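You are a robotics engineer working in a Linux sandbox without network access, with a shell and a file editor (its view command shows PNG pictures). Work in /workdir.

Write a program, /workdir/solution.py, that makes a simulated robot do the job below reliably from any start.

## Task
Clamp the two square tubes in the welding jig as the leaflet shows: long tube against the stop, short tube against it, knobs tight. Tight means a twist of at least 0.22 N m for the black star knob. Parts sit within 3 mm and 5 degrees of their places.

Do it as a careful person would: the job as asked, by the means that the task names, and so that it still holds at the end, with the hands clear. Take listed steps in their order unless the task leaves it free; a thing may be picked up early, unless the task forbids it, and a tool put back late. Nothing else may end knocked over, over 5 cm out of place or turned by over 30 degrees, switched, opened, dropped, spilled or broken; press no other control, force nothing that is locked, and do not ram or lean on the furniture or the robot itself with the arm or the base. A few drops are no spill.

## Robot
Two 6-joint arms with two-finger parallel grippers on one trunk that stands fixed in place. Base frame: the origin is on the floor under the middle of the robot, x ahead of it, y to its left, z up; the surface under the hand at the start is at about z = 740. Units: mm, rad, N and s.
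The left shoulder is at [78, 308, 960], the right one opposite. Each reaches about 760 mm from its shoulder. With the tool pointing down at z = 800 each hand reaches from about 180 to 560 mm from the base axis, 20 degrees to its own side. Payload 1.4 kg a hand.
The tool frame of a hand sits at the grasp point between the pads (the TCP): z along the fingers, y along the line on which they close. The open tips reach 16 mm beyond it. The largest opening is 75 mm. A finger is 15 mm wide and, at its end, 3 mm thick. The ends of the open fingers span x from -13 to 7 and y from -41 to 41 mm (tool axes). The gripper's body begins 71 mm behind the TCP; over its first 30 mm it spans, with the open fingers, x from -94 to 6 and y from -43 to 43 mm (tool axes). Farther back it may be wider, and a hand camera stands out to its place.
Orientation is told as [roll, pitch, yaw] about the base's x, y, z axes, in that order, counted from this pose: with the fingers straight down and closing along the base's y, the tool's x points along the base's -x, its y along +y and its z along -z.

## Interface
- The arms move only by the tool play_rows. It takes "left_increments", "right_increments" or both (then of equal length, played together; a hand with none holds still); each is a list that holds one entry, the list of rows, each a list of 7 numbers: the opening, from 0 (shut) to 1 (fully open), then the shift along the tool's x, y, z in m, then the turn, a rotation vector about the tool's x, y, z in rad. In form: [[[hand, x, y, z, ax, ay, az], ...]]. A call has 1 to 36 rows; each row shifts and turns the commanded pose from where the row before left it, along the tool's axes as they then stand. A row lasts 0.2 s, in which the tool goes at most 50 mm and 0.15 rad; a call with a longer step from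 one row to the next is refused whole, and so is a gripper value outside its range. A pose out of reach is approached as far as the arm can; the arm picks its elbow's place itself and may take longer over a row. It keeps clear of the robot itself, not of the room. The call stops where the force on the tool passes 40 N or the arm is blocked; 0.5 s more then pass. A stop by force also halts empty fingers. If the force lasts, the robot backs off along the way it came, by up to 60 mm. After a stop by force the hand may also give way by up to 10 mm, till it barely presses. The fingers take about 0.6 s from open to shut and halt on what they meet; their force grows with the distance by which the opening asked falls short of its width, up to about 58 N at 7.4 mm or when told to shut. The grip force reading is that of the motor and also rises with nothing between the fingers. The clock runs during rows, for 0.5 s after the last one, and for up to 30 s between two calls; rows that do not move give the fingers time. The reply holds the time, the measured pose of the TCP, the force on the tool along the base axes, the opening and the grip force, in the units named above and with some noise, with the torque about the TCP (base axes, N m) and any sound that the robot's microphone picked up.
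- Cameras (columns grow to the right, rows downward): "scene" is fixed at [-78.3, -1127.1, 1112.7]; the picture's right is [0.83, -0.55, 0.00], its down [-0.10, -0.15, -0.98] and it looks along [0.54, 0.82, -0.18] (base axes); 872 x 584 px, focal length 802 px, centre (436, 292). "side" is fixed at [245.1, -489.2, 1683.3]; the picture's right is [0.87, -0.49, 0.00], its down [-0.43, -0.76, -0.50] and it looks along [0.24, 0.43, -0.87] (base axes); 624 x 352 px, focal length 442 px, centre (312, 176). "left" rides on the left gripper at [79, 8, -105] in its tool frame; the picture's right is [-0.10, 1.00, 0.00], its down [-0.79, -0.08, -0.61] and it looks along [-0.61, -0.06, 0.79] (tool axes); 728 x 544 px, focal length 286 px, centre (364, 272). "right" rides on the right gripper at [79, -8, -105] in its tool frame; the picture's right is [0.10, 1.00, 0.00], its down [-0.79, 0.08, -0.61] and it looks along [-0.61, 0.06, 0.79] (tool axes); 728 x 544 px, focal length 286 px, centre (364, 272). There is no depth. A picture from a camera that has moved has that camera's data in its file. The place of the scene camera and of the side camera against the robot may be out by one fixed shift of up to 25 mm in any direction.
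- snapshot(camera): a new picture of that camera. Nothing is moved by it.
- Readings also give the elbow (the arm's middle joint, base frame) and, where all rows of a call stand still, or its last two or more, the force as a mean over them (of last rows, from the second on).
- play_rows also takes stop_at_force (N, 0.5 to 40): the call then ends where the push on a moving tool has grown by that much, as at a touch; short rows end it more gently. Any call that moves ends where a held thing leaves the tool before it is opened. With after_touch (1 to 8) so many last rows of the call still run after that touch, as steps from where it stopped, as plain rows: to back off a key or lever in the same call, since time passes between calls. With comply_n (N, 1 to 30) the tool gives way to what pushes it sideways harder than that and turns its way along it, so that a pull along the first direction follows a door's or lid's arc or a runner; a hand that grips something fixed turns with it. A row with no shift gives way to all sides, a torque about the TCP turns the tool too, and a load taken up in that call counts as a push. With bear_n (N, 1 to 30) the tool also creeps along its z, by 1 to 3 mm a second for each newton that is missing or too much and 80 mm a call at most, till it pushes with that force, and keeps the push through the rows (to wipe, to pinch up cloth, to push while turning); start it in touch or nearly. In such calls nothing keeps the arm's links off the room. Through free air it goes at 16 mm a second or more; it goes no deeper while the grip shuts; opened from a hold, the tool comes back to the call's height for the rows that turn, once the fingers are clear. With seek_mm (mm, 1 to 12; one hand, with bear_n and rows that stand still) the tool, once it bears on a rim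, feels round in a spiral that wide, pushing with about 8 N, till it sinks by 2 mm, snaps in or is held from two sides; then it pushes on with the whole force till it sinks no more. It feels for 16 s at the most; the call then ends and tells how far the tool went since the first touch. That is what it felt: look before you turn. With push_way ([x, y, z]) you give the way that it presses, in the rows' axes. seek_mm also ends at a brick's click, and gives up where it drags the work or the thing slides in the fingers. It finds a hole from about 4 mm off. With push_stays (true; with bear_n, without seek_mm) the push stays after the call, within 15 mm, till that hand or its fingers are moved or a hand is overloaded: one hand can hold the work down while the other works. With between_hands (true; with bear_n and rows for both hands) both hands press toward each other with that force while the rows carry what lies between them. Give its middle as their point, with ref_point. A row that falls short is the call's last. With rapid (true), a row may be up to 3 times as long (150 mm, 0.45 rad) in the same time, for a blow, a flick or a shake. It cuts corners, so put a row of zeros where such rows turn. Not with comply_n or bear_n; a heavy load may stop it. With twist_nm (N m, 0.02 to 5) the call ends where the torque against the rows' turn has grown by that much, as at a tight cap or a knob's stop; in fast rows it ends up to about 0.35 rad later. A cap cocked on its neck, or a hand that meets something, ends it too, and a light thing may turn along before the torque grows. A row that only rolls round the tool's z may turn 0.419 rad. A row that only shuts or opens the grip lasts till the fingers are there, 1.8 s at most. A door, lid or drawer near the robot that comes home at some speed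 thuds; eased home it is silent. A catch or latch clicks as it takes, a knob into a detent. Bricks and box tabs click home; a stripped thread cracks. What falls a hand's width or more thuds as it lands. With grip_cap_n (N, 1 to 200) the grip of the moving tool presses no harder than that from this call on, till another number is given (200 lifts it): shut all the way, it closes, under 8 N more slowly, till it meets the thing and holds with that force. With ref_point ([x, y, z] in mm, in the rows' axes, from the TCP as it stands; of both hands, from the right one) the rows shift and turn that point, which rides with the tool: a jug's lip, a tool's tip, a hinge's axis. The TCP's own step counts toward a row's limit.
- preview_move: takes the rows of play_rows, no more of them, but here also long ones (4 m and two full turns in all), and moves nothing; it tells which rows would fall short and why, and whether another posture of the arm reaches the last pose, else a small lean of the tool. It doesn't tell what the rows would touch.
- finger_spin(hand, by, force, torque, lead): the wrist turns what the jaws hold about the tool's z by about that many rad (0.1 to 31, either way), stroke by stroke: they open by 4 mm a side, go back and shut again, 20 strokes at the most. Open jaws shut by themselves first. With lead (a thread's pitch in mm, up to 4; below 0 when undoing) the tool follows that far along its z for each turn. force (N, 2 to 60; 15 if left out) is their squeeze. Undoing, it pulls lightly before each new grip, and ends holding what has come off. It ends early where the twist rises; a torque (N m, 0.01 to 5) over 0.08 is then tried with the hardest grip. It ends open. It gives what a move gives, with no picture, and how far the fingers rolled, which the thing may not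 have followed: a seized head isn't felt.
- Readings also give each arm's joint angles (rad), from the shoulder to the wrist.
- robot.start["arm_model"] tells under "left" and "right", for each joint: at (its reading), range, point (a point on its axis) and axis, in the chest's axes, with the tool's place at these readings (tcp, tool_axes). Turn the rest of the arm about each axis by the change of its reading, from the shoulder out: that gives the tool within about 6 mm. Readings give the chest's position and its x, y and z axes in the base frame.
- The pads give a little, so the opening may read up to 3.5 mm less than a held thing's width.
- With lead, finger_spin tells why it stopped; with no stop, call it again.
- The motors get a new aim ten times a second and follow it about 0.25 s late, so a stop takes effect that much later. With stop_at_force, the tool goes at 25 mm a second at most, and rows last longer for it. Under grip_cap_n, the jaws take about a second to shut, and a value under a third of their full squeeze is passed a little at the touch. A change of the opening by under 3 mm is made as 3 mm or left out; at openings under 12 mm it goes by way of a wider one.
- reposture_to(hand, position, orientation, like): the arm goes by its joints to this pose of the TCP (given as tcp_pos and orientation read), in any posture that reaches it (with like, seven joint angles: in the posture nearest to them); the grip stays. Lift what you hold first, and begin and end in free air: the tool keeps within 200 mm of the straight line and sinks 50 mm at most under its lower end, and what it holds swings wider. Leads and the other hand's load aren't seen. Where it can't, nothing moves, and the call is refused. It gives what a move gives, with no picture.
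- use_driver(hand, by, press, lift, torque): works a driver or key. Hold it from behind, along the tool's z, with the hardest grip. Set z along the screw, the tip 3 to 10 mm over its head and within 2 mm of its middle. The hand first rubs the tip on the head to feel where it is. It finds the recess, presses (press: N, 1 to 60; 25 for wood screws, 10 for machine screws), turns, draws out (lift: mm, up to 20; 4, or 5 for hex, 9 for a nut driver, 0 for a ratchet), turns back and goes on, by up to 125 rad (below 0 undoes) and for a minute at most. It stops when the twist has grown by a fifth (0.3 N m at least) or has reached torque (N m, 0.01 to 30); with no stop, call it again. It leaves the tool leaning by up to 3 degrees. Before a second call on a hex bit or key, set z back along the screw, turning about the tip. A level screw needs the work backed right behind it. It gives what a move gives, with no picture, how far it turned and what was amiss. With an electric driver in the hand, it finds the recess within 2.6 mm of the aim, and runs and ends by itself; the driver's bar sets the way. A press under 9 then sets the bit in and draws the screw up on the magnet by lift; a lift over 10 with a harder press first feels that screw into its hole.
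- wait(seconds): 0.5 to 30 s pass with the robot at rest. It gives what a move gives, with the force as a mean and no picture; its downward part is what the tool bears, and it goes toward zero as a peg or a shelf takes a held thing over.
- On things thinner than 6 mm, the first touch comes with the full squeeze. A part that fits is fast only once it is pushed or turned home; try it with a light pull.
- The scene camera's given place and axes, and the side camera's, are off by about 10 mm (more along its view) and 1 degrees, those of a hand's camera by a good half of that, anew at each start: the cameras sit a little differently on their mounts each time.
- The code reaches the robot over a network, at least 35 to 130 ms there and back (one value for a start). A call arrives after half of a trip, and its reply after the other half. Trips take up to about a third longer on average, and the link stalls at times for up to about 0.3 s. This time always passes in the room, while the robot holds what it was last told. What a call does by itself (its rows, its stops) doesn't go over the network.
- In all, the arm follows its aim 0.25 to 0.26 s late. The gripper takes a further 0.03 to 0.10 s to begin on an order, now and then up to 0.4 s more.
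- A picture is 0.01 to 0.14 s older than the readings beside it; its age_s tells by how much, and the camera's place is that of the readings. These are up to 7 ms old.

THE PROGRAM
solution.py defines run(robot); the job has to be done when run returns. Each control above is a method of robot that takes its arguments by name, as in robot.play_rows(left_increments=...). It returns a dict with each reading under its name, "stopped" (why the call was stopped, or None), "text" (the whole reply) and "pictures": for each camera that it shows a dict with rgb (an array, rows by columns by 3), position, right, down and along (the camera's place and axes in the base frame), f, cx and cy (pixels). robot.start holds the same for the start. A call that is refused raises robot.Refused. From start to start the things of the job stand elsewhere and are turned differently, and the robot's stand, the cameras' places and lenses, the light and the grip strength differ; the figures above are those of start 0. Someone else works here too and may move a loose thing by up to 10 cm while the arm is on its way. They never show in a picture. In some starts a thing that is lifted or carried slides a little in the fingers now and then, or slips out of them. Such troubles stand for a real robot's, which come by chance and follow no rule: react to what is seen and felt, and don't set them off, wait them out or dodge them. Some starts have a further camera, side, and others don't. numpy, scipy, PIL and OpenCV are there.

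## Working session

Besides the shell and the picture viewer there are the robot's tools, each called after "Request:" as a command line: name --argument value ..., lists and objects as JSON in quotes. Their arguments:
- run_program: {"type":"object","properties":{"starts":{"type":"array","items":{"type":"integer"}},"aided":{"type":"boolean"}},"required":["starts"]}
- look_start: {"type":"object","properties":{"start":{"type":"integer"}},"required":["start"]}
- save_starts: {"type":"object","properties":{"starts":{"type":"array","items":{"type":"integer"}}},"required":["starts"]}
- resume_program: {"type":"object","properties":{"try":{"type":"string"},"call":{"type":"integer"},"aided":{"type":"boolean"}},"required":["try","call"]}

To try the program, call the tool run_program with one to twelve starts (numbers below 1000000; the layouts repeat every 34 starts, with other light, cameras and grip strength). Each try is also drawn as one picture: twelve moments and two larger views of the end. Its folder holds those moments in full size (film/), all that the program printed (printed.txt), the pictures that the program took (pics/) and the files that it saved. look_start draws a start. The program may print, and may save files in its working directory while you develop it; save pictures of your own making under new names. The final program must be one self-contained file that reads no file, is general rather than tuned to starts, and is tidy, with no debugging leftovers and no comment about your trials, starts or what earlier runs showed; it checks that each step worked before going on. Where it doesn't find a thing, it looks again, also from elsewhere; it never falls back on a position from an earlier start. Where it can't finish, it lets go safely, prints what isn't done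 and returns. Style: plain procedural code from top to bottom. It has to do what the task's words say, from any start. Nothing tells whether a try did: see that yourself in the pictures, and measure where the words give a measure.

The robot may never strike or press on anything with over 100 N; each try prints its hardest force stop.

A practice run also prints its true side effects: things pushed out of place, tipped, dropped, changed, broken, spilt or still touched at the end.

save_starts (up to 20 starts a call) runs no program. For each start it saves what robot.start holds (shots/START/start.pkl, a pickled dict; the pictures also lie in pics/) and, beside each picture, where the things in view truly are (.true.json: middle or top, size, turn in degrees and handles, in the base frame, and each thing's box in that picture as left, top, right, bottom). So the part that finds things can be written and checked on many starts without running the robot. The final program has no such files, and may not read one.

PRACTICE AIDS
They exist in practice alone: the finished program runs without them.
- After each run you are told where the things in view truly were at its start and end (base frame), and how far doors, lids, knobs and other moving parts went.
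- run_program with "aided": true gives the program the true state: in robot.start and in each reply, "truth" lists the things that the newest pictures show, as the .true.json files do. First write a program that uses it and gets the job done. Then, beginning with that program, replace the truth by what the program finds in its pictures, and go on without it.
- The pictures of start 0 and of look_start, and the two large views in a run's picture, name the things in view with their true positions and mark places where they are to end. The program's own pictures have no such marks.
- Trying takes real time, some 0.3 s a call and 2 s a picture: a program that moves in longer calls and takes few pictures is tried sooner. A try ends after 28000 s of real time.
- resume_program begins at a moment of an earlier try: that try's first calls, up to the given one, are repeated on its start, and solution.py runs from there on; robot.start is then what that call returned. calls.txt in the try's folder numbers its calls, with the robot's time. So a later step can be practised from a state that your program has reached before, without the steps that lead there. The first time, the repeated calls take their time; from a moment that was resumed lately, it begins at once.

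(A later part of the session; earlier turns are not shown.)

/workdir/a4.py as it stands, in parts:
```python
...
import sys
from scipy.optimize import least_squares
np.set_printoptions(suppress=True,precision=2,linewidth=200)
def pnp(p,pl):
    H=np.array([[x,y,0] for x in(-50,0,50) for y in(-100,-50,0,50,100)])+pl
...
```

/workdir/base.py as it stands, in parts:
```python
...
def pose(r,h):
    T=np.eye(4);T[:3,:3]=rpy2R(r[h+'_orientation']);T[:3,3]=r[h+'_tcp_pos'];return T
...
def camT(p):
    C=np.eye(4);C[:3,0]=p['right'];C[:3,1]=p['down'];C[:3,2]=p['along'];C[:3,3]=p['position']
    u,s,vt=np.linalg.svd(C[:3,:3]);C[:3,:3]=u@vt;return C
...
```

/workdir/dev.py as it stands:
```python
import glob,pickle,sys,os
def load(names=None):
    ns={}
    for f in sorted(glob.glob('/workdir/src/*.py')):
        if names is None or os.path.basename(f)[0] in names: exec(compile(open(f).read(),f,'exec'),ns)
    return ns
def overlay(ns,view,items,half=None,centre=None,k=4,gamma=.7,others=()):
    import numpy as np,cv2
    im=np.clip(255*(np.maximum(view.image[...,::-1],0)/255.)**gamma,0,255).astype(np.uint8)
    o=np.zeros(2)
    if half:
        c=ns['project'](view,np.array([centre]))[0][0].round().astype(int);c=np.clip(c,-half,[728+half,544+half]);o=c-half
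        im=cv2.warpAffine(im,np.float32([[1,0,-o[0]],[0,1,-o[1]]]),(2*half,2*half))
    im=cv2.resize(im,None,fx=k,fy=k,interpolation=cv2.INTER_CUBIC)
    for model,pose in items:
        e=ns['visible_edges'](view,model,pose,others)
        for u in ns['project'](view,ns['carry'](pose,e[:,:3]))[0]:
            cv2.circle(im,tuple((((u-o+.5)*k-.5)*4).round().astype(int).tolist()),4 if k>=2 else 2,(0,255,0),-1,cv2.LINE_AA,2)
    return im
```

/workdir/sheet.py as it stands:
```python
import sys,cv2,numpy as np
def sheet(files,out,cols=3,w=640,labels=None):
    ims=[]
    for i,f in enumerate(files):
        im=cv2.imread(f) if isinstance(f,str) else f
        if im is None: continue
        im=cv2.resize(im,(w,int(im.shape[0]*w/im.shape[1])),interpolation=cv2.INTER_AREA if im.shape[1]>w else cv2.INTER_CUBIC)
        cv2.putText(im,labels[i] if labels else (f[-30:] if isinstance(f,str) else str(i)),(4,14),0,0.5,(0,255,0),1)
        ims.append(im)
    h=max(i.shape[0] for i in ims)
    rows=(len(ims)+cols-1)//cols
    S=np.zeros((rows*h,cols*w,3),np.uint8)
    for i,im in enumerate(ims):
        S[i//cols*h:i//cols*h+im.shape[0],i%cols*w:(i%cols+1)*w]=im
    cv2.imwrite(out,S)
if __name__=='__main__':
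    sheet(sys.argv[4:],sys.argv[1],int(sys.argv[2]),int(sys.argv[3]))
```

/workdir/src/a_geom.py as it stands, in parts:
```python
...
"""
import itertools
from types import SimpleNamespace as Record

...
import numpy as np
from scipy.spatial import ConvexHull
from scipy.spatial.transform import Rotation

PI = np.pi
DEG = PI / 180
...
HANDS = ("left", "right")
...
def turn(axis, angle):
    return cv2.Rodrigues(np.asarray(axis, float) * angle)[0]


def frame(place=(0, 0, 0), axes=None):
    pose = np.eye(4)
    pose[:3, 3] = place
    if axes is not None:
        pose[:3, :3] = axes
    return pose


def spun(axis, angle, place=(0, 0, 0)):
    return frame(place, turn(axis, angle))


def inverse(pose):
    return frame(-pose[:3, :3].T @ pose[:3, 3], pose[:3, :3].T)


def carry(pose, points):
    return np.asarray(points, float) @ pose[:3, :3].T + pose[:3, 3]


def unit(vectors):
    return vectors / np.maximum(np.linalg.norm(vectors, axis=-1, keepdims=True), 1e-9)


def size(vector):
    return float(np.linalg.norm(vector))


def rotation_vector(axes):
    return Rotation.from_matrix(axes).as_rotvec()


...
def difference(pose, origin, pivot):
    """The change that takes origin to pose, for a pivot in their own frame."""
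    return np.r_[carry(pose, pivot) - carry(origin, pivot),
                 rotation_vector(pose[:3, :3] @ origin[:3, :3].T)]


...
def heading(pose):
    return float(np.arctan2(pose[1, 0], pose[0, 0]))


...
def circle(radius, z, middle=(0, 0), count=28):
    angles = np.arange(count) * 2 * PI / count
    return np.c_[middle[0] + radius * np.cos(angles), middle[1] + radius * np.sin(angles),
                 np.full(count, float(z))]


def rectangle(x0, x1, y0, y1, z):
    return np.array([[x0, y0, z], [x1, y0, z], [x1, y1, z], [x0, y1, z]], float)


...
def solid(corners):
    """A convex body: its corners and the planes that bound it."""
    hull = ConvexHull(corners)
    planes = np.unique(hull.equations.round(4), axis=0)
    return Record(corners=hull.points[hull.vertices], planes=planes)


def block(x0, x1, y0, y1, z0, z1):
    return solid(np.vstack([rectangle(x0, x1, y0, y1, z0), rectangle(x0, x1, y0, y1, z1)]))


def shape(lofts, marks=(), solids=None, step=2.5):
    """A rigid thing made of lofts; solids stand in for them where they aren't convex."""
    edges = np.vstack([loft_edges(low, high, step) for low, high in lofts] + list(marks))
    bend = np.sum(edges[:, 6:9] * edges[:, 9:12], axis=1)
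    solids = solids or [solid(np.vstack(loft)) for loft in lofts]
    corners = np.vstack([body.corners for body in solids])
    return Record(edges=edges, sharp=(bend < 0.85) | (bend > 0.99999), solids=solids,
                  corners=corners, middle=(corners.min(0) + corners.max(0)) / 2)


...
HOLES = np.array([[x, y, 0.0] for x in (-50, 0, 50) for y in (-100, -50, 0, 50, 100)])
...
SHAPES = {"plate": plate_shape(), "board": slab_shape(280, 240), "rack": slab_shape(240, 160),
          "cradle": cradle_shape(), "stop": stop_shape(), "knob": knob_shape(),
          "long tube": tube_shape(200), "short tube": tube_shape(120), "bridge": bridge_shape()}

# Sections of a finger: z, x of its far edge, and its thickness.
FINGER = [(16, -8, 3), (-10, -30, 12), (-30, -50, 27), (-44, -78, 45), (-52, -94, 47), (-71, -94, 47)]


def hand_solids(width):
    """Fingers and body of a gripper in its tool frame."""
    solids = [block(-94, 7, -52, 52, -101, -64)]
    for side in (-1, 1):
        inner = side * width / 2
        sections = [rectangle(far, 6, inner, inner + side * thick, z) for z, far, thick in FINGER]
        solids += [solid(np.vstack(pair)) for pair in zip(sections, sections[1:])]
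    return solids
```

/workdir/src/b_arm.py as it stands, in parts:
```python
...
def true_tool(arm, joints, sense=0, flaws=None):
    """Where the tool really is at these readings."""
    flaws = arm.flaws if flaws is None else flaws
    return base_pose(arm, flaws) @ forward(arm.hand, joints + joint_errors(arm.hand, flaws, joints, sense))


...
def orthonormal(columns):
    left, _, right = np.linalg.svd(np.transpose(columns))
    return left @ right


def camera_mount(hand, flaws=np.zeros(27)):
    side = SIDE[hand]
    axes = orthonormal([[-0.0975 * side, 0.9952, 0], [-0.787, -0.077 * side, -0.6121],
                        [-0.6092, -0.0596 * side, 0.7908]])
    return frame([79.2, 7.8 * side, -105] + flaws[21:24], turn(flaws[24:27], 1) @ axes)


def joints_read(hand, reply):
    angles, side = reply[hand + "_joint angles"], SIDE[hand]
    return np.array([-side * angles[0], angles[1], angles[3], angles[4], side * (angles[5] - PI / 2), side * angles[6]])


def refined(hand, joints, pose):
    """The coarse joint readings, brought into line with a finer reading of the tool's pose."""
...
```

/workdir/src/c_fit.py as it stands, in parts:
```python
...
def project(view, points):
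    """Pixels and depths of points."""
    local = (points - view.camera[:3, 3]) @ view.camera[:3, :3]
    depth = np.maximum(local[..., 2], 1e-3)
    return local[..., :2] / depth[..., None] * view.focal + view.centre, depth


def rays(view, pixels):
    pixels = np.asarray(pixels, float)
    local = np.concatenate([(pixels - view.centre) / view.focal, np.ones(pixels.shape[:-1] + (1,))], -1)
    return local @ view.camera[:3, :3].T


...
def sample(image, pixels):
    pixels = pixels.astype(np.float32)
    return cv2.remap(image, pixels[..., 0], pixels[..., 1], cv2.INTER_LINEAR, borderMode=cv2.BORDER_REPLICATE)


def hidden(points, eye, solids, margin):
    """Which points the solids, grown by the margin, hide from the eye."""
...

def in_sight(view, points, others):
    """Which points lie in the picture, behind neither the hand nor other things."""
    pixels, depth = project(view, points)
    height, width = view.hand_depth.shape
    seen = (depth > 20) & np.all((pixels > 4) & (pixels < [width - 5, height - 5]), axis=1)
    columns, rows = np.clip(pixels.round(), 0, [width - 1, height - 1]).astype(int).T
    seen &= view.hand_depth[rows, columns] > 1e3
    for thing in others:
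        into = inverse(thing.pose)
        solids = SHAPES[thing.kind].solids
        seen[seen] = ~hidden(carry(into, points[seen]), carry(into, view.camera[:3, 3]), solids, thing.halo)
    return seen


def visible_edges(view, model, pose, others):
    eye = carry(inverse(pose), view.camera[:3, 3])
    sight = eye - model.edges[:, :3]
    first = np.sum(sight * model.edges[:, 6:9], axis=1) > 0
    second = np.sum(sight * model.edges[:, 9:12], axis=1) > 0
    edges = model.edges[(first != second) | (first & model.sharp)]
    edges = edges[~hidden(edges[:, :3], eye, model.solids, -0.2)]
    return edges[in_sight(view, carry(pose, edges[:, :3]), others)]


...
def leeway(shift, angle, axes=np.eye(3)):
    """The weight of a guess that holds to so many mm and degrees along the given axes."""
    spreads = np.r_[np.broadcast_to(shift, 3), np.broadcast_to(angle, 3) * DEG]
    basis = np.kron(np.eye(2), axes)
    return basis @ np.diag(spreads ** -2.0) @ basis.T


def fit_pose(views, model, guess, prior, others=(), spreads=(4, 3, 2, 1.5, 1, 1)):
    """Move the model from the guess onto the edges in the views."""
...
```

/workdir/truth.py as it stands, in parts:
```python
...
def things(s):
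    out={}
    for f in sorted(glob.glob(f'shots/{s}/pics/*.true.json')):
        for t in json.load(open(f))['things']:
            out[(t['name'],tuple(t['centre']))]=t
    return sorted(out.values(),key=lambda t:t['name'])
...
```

View /workdir/v/a.png

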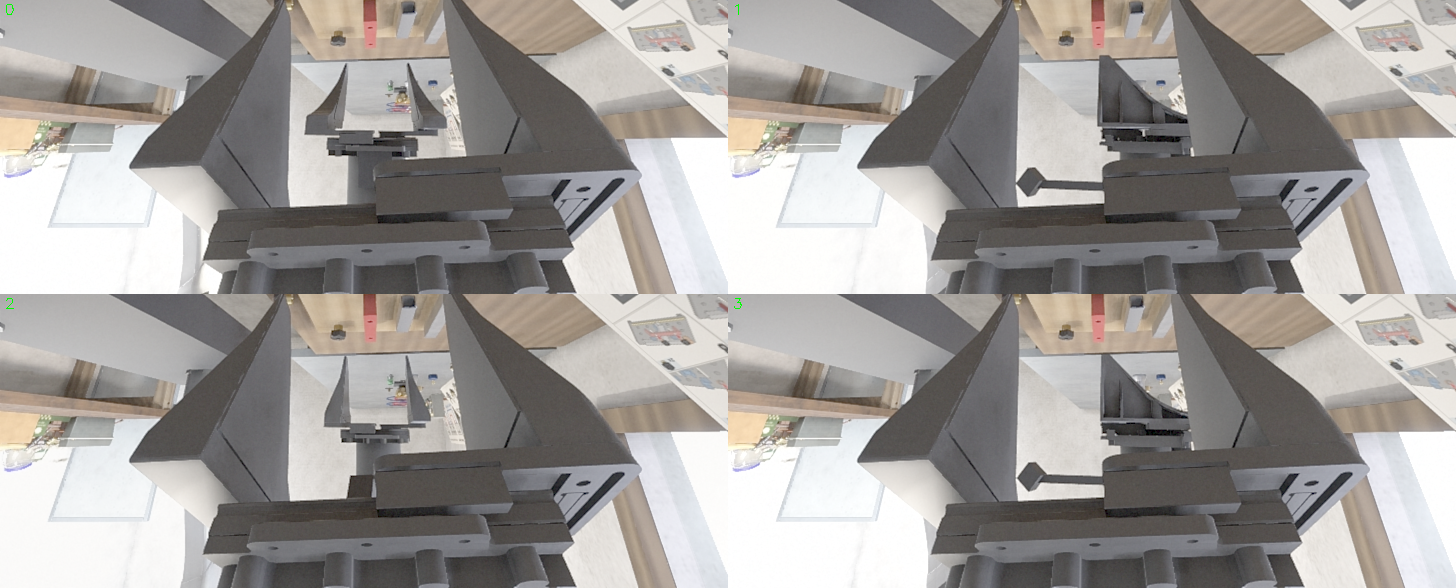

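```bash
cd /workdir; python3 - <<'E'
import re
s=open('src/a_geom.py').read()
s=s.replace('''from scipy.spatial import ConvexHull
''','''from scipy.optimize import least_squares
from scipy.spatial import ConvexHull
''')
s=s.replace('''def carry(pose, points):
    return np.asarray(points, float) @ pose[:3, :3].T + pose[:3, 3]
''','''def carry(pose, points):
    return np.asarray(points, float) @ pose[:3, :3].T + pose[:3, 3]


def carry_all(poses, points):
    return points @ np.swapaxes(poses[:, :3, :3], 1, 2) + poses[:, None, :3, 3]
''')
i=s.index('# Sections of a finger')
s=s[:i]+'''# Sections of a finger: z, x of its far edge, and its thickness.
FINGER = [(16, -8, 3), (0, -21, 7.5), (-10, -30, 12), (-30, -50, 24), (-44, -78, 38), (-54, -94, 42), (-66, -94, 42)]
FINGER_FRONT = 6.0
FULL_OPENING = 75.0


def finger_sections(width, side):
    inner = side * width / 2
    return [rectangle(far, FINGER_FRONT, inner, inner + side * thick, z) for z, far, thick in FINGER]


def hand_solids(width):
    """Fingers and body of a gripper in its tool frame."""
    solids = [block(-94, 7, -52, 52, -101, -60)]
    for side in (-1, 1):
        sections = finger_sections(width, side)
        solids += [solid(np.vstack(pair)) for pair in zip(sections, sections[1:])]
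    return solids


def surface(corners, step):
    """Points on the faces of a body with eight corners, given as two rings of four."""
    counts = [int(np.ceil(size(corners[k] - corners[0]) / step)) + 1 for k in (1, 3, 4)]
    grid = np.stack(np.meshgrid(*[np.linspace(0, 1, count) for count in counts]), -1).reshape(-1, 3)
    u, v, w = grid[np.any((grid == 0) | (grid == 1), axis=1)].T
    ring = np.c_[(1 - u) * (1 - v), u * (1 - v), u * v, (1 - u) * v]
    return np.c_[ring * (1 - w[:, None]), ring * w[:, None]] @ corners


@functools.lru_cache
def hand_points(width):
    """Points on the fingers, body, wrist and camera of a gripper."""
    boxes = [(-94, 7, -52, 52, -101, -66), (-84, -4, -40, 40, -200, -101), (73, 97, -20, 20, -125, -101)]
    points = [surface(np.vstack([rectangle(*box[:4], z) for z in box[4:]]), 20) for box in boxes]
    for side in (-1, 1):
        sections = finger_sections(width, side)
        points += [surface(np.vstack(pair), step) for pair, step in
                   zip(zip(sections, sections[1:]), (6, 7, 10, 14, 20, 20))]
    return np.unique(np.vstack(points).round(1), axis=0)


'''
s=s.replace('import itertools\n','import functools\nimport itertools\n')
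open('src/a_geom.py','w').write(s)
s=open('src/c_fit.py').read()
a=s.index('def in_sight');b=s.index('def visible_edges')
s=s[:a]+'''def in_sight(view, points, others):
    """Which points lie in the picture, behind neither the hand nor other things."""
    pixels, depth = project(view, points)
    height, width = view.clear.shape
    seen = (depth > 20) & np.all((pixels > 4) & (pixels < [width - 5, height - 5]), axis=1)
    columns, rows = np.clip(pixels.round(), 0, [width - 1, height - 1]).astype(int).T
    doubtful = seen & ~view.clear[rows, columns]
    if doubtful.any():
        into = inverse(view.tool)
        seen[doubtful] = ~hidden(carry(into, points[doubtful]), carry(into, view.camera[:3, 3]), view.hand, 1.5)
    for thing in [*others, *view.held]:
        into, model = inverse(thing.pose), SHAPES[thing.kind]
        local, eye = carry(into, points[seen]), carry(into, view.camera[:3, 3])
        near = hidden(local, eye, model.bounds, thing.halo)
        if near.any():
            near[near] = hidden(local[near], eye, model.solids, thing.halo)
            seen[seen] = ~near
    return seen


'''+s[b:]
open('src/c_fit.py','w').write(s)
s=open('src/a_geom.py').read()
s=s.replace('''    return Record(edges=edges, sharp=(bend < 0.85) | (bend > 0.99999), solids=solids,
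                  corners=corners, middle=(corners.min(0) + corners.max(0)) / 2)''','''    low, high = corners.min(0), corners.max(0)
    return Record(edges=edges, sharp=(bend < 0.85) | (bend > 0.99999), solids=solids, corners=corners,
                  bounds=[block(*np.c_[low, high].ravel())], middle=(low + high) / 2, radius=size(high - low) / 2)''')
open('src/a_geom.py','w').write(s)
E
cat > src/d_calib.py <<'E'
# ---------------------------------------------------------------- the plate as each arm's gauge

def flatten(view, z, low, high, step):
    """The picture as seen from straight above at one level, and where it is valid."""
    grid = np.meshgrid(np.arange(low[0], high[0], step), np.arange(low[1], high[1], step), [z], indexing="ij")
    pixels, depth = project(view, np.stack(grid, -1)[:, :, 0])
    pixels = np.where(depth[..., None] > 20, pixels, -10).astype(np.float32)
    valid = cv2.remap(view.clear.astype(np.uint8), pixels[..., 0], pixels[..., 1], cv2.INTER_NEAREST) > 0
    return sample(view.image, pixels), valid


def disc(radius, reach):
    offsets = np.arange(-reach, reach + 1)
    inside = np.clip(radius + 0.5 - np.hypot(*np.meshgrid(offsets, offsets)), 0, 1)
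    return (inside / inside.sum()).astype(np.float32)


def find_plate(view, middle, reach):
    """The plate's pose from its grid of dark holes, searched within reach of a place."""
    step, low = 2.0, middle[:2] - reach - 140
    flat, valid = flatten(view, middle[2], low, middle[:2] + reach + 140, step)
    grey = np.log(flat.max(2) + 8)
    angles = np.arange(12) * PI / 6
    around = np.stack([np.roll(cv2.blur(grey, (2, 2)), (round(7 * np.cos(a)), round(7 * np.sin(a))), (0, 1))
                       for a in angles])
    darker = np.sort(around, axis=0)[2] - cv2.filter2D(grey, -1, disc(2.5, 3))
    holes = np.clip(darker / 0.4, 0, 1) * cv2.erode(valid.astype(np.uint8), np.ones((9, 9)))
    holes = cv2.blur(cv2.dilate(holes.astype(np.float32), np.ones((2, 2))), (3, 3))
    rows, columns = holes.shape
    found = []
    for angle, scale in itertools.product(np.arange(-90, 90, 3) * DEG, (0.9, 0.95, 1, 1.05, 1.1)):
        spots = 70 + np.round(HOLES @ turn(Z, angle).T * scale / step).astype(int)
        votes = sum(holes[i:rows - 140 + i, j:columns - 140 + j] for i, j, _ in spots)
        peak = np.unravel_index(votes.argmax(), votes.shape)
        found.append((votes.max(), angle, scale, np.r_[low + step * (np.array(peak) + 70), middle[2]]))
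    _, angle, scale, place = max(found, key=lambda entry: entry[0])
    eye = view.camera[:3, 3]
    fits = [fit_pose([view], SHAPES["plate"], spun(Z, angle + half, eye + (place - eye) / scale), leeway(20, 6),
                     spreads=(4, 4, 3, 3, 2, 2, 1.5, 1, 1)) for half in (0, PI)]
    return max(fits, key=lambda fit: fit.score)


def sight_plate(arm, view, fit):
    """Keep a view of the plate as evidence of the arm's flaws."""
    weight = fit.weight @ np.linalg.inv(np.eye(6) + np.linalg.inv(leeway(0.3, 0.08)) @ fit.weight)
    values, vectors = np.linalg.eigh((weight + weight.T) / 2)
    arm.sightings.append(Record(joints=view.joints, sense=view.sense, camera=inverse(fit.pose) @ view.camera,
                                gauge=np.sqrt(np.maximum(values, 0))[:, None] * vectors.T))


def calibrate(arm):
    """Fit the arm's flaws to all its sightings of the plate."""
    joints, senses, cameras, gauges = (np.array([getattr(sighting, name) for sighting in arm.sightings])
                                       for name in ("joints", "sense", "camera", "gauge"))
    plates, pivot = np.linalg.inv(cameras), SHAPES["plate"].middle

    def misfits(scaled):
        flaws = USUAL_FLAWS + scaled * FLAW_SPREADS
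        seen = true_tool(arm, joints, senses, flaws) @ camera_mount(arm.hand, flaws) @ plates
        changes = np.c_[seen[:, :3, :3] @ pivot + seen[:, :3, 3] - pivot, rotation_vector(seen[:, :3, :3])]
        errors = np.einsum("nij,nj->ni", gauges, changes)
        return np.r_[(errors / (1 + (errors ** 2).sum(1, keepdims=True) / 30) ** 0.25).ravel(), scaled]

    best = least_squares(misfits, (arm.flaws - USUAL_FLAWS) / FLAW_SPREADS, method="lm", max_nfev=600)
    arm.flaws = USUAL_FLAWS + best.x * FLAW_SPREADS
    arm.misfit = float(np.sqrt(np.mean(best.fun[:-len(best.x)] ** 2)))


def make_view(arm, picture):
    """A picture with the true pose of its camera."""
    reported = frame(picture["position"], orthonormal([picture[name] for name in ("right", "down", "along")]))
    joints = refined(arm.hand, arm.joints, reported @ inverse(camera_mount(arm.hand)))
    tool = true_tool(arm, joints, arm.sense)
    view = Record(image=picture["rgb"], focal=picture["f"], centre=np.array([picture["cx"], picture["cy"]]) - 0.5,
                  camera=tool @ camera_mount(arm.hand, arm.flaws), tool=tool, joints=joints, sense=arm.sense,
                  hand=hand_solids(arm.width), held=[], arm=arm)
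    covered = np.zeros(view.image.shape[:2], np.uint8)
    for body in view.hand:
        pixels = project(view, carry(tool, body.corners))[0]
        cv2.fillConvexPoly(covered, cv2.convexHull(np.clip(pixels, -2e3, 2e3).round().astype(np.int32)), 1)
    view.clear = cv2.dilate(covered, np.ones((15, 15))) == 0
    return view


E
python3 - <<'E'
s=open('/workdir/src/c_fit.py').read()
s=s.replace('''    return cv2.remap(image, pixels[..., 0], pixels[..., 1], cv2.INTER_LINEAR, borderMode=cv2.BORDER_REPLICATE)
''','''    return cv2.remap(image, pixels[..., 0], pixels[..., 1], cv2.INTER_LINEAR,
                     borderMode=cv2.BORDER_REPLICATE).astype(np.float32)
''')
open('/workdir/src/c_fit.py','w').write(s)
E
cat > t4.py <<'E'
from dev import *
from sheet import sheet
import time
ns=load('abcd');globals().update(ns)
np.set_printoptions(suppress=True,precision=2,linewidth=200)
ims=[]
for s in (3,8,18):
  pl,log=pickle.load(open(f'runs/005_start{s}/log.pkl','rb'))
  for h in HANDS:
    arm=Record(hand=h,base=frame([0,0,-766]),flaws=USUAL_FLAWS.copy(),width=75,sightings=[])
    L=[e for e in log if e['h']==h];out=[];t=time.time()
    for i,e in enumerate(L):
        arm.joints=joints_read(h,e['r']);arm.sense=np.sign(e['cq']-e['prev'])
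        v=make_view(arm,e['pic'])
        if not arm.sightings:
            f=find_plate(v,np.array([465,80,0.]),220);print('first',f.score,f.count,f.pose[:3,3],pl,time.time()-t)
            if f.score<.45:continue
            arm.base=spun(Z,-heading(f.pose))@frame([-f.pose[0,3],-f.pose[1,3],-766])
        elif len(arm.sightings)<5:f=find_plate(v,np.zeros(3),40)
        else:f=fit_pose([v],SHAPES['plate'],np.eye(4),leeway(5,2))
        d=difference(f.pose,np.eye(4),np.zeros(3));out.append([f.score,f.count,*d[:3],*d[3:]/DEG])
        if f.score>.4:
            sight_plate(arm,v,f)
            if i<12 or i==len(L)-1:calibrate(arm)
    out=np.array(out)
    if s==3 and h=='left':print(out[:14])
    print(s,h,'time',time.time()-t,'misfit',arm.misfit,'minscore',out[:,0].min(),'rms after 12',np.sqrt((out[12:,2:]**2).mean(0)));print(arm.flaws[:3],arm.flaws[3:21]/DEG,arm.flaws[21:24],arm.flaws[24:]/DEG)
    m=np.mean([e['pic']['rgb'] for e in L],0);im=np.clip(255*(m[...,::-1]/m[300:,300:400].mean()*.5)**.8,0,255).astype(np.uint8)
    im=cv2.resize(im,None,fx=2,fy=2,interpolation=cv2.INTER_CUBIC)
    for b in v.hand:
        for u in project(v,carry(v.tool,b.corners))[0]:cv2.circle(im,tuple(int(x) for x in np.clip((u+.5)*2-.5,-9e3,9e3).round()),2,(0,255,0),-1)
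    cv2.drawContours(im,[c*2 for c in cv2.findContours(v.clear.astype(np.uint8),cv2.RETR_LIST,cv2.CHAIN_APPROX_NONE)[0]],-1,(0,0,255),1)
    ims.append(im[440:920,160:1340])
sheet(ims[:4],'v/a.png',2,900)
E
python3 t4.py
```

```text
first 0.9246724246773017 479 [439.08  34.8    4.22] [440.  30. 764.] 0.15281963348388672
[[  0.92 479.   439.08  34.8    4.22   1.58  -1.45  -0.07]
 [  0.94 317.    -1.56  -2.61  -2.56  -0.04  -0.12   0.02]
 [  0.93 449.    -0.36  -6.31   2.64   0.29   0.15  -0.12]
 [  0.93 484.    -0.03   1.89  -1.43   0.08   0.13  -0.03]
 [  0.93 423.    -0.52   2.17  -0.91   0.03  -0.29   0.16]
 [  0.9  463.     0.72  -0.26   0.78  -0.15  -0.3    0.06]
 [  0.93 508.     0.87  -0.31  -0.08  -0.08   0.3    0.04]
 [  0.92 497.     0.51  -1.26  -0.34  -0.11   0.06  -0.11]
 [  0.89 503.    -1.18  -0.38   0.75  -0.06  -0.07  -0.02]
 [  0.93 466.     0.63  -0.41   0.92  -0.08  -0.08   0.06]
 [  0.91 509.    -0.86  -0.39  -0.31   0.1    0.1   -0.05]
 [  0.94 442.     1.2   -0.99   0.06  -0.1    0.05  -0.03]
 [  0.93 379.     0.62  -0.35   0.08  -0.18  -0.11   0.04]
 [  0.93 423.     0.56   1.77  -1.13   0.06   0.33   0.27]]
3 left time 2.0788216590881348 misfit 0.9273265379451552 minscore 0.8826100491752834 rms after 12 [0.59 0.73 0.44 0.12 0.16 0.08]
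[ 4.97 10.05 -2.62] [ 0.24 -1.19  0.46  0.05  0.45  0.57 -2.89  0.73  0.05  0.05  0.35  0.69 -0.08 -0.02  0.01 -0.01 -0.06 -0.05] [-3.65 -1.11  5.69] [-0.3   0.45 -0.  ]
first 0.8821710722743085 457 [433.7   18.99  -5.27] [440.  30. 764.] 0.12043619155883789
3 right time 2.079772472381592 misfit 0.9527467040321115 minscore 0.8073247432860544 rms after 12 [0.69 0.72 0.46 0.1  0.11 0.09]
[-14.89 -12.15   0.26] [ 0.09 -0.81 -0.13  0.4  -0.12 -1.85  0.63 -0.    0.04  0.02  0.34  0.93 -0.1  -0.05 -0.03 -0.01 -0.05 -0.05] [3.36 1.85 8.08] [ 0.03  0.12 -0.06]
first 0.9165467851720831 475 [398.13  30.81   8.36] [390.  30. 764.] 0.11951708793640137
8 left time 1.9944915771484375 misfit 0.8775544847809901 minscore 0.880850742787315 rms after 12 [0.79 0.66 0.26 0.09 0.11 0.09]
[13.85  0.39 -1.88] [ 0.28 -0.83  1.23  0.25 -0.09  1.75 -2.59 -0.16  0.05  0.05  0.46  0.73 -0.11 -0.03  0.01 -0.04 -0.05 -0.04] [ 2.66 -0.53  2.99] [0.21 0.32 0.03]
first 0.8686021522830472 467 [382.69  19.95 -14.94] [390.  30. 764.] 0.1140291690826416
8 right time 2.070380210876465 misfit 0.8868448464255813 minscore 0.8165679560763728 rms after 12 [0.66 0.84 0.47 0.09 0.16 0.09]
[-28.27  12.19  -1.67] [-0.19 -1.53 -4.02  1.28 -0.43  0.03  1.7   4.32  0.02  0.05  0.37  0.69 -0.1  -0.02 -0.   -0.02 -0.04 -0.04] [ 1.62  9.96 -1.61] [-0.06  0.29 -0.48]
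first 0.9011615273812347 504 [498.34 -17.61 -10.94] [490. -20. 764.] 0.12651896476745605
18 left time 1.9810364246368408 misfit 0.8092382559322161 minscore 0.8794341130375529 rms after 12 [0.71 0.65 0.54 0.11 0.13 0.08]
[  0.28 -10.94   0.5 ] [ 0.03 -0.29  1.67  0.05 -0.16  0.26 -0.18 -1.43  0.03  0.04  0.32  0.75 -0.12 -0.04  0.    0.   -0.06 -0.07] [ 5.62 -0.64 -8.57] [ 0.48 -0.26  0.09]
first 0.802438074491813 520 [478.02 -20.2    1.15] [490. -20. 764.] 0.11828207969665527
18 right time 1.9168894290924072 misfit 0.9882713698052269 minscore 0.3671090322395776 rms after 12 [0.71 1.04 0.42 0.14 0.19 0.1 ]
[ -0.66 -21.5    1.29] [ 0.17 -1.1   3.33  0.43  0.4  -1.17 -1.68 -2.97  0.04  0.04  0.43  0.74 -0.11 -0.02  0.01 -0.02 -0.06 -0.06] [-0.26  4.3   6.42] [ 0.72 -0.16 -0.01]
```

View /workdir/v/a.png

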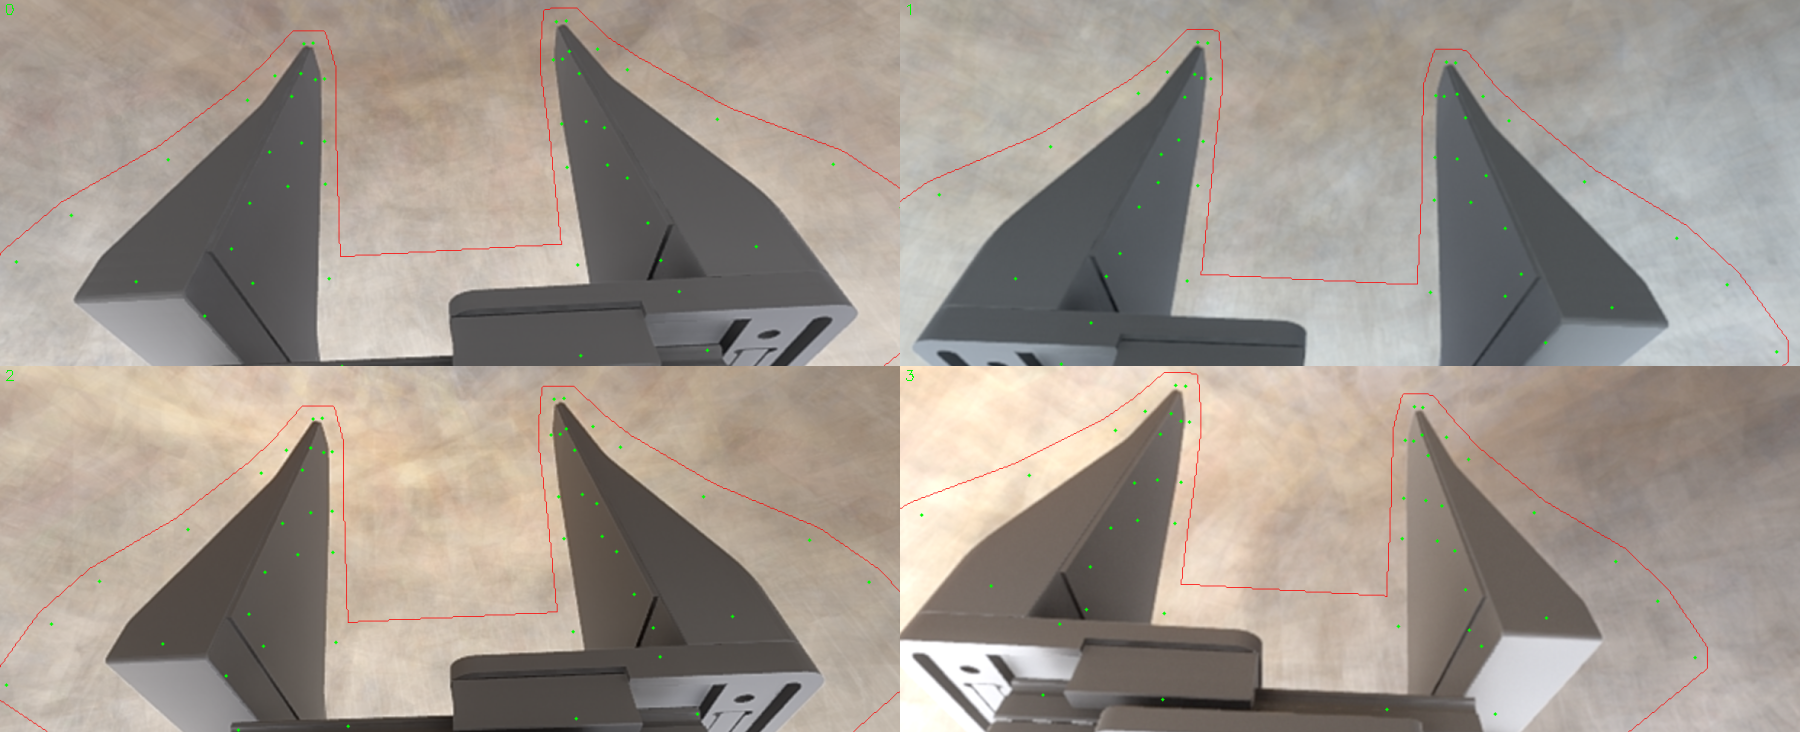

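```bash
cd /workdir; cat > t5.py <<'E'
from dev import *
ns=load('abcd');globals().update(ns)
np.set_printoptions(suppress=True,precision=1,linewidth=200)
fl=np.zeros(27);fl[21:24]=[-3.65,-1.11,5.69];fl[24:]=np.array([-.3,.45,0])*DEG
v=Record(camera=camera_mount('left',fl),focal=285.9,centre=np.array([363.5,271.5]))
def bp(pts,ax,val):
    u=np.array(pts)*.6556+[80,220];d=rays(v,u);e=v.camera[:3,3]
    return e+d*((val-e[ax])/d[:,ax])[:,None]
L=[(308,46),(265,102),(175,190),(100,258),(75,298),(185,296),(208,252),(260,140)]
R=[(563,25),(610,77),(690,137),(775,198),(857,312),(672,226),(705,272),(620,130)]
print(bp(L,0,6));print(bp(R,0,6))
print('inner far edges');print(bp([(320,85),(321,150),(317,250),(317,330)],1,-37.5))
print('near edge on inner plane');print(bp([(260,140),(208,252)],1,-37.5),bp([(620,130),(672,226)],1,37.5))
print('rail',bp([(452,300),(830,272),(452,318)],0,6))
E
python3 t5.py
```

```text
[[  6.  -38.3  14.2]
 [  6.  -43.9 -11.8]
 [  6.  -55.  -39.4]
 [  6.  -62.3 -54.5]
 [  6.  -62.1 -62. ]
 [  6.  -42.  -62.7]
 [  6.  -41.4 -54.6]
 [  6.  -40.7 -26. ]]
[[  6.   39.5  13.7]
 [  6.   44.7 -12.8]
 [  6.   54.  -34.7]
 [  6.   61.3 -50.7]
 [  6.   60.7 -70.3]
 [  6.   41.6 -55. ]
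 [  6.   43.1 -63.4]
 [  6.   40.9 -31.2]]
inner far edges
[[ -7.6 -37.5  11.9]
 [-21.3 -37.5  -3.8]
 [-36.5 -37.5 -28.8]
 [-49.5 -37.5 -45.1]]
near edge on inner plane
[[ 10.7 -37.5 -30.9]
 [ 11.6 -37.5 -58.2]] [[ 12.9  37.5 -38. ]
 [ 14.2  37.5 -60.2]]
rail [[  6.    3.1 -65.7]
 [  6.   61.1 -64.4]
 [  6.    3.  -68.4]]
```

```bash
cd /workdir; cat > t6.py <<'E'
from base import *
from sheet import sheet
ims=[]
for s,c in ((32,'scene'),(32,'side'),(17,'scene'),(26,'side')):
    p=pickle.load(open(f'shots/{s}/start.pkl','rb'))['pictures'][c];C=camT(p)
    im=np.clip(255*(p['rgb'][...,::-1]/255.)**.6,0,255).astype(np.uint8).copy()
    def pr(P):
        X=(np.array(P,float)-C[:3,3])@C[:3,:3];return (X[:,:2]/X[:,2:]*p['f']+[p['cx'],p['cy']]).astype(np.int32)
    for z,col in((880,(0,255,0)),):
        cv2.polylines(im,[pr([[-100,-400,z],[120,-400,z],[120,400,z],[-100,400,z]])],True,col,1)
    ims.append(im)
sheet(ims,'v/a.png',2,800)
E
python3 t6.py
```

```text
(no output)
```

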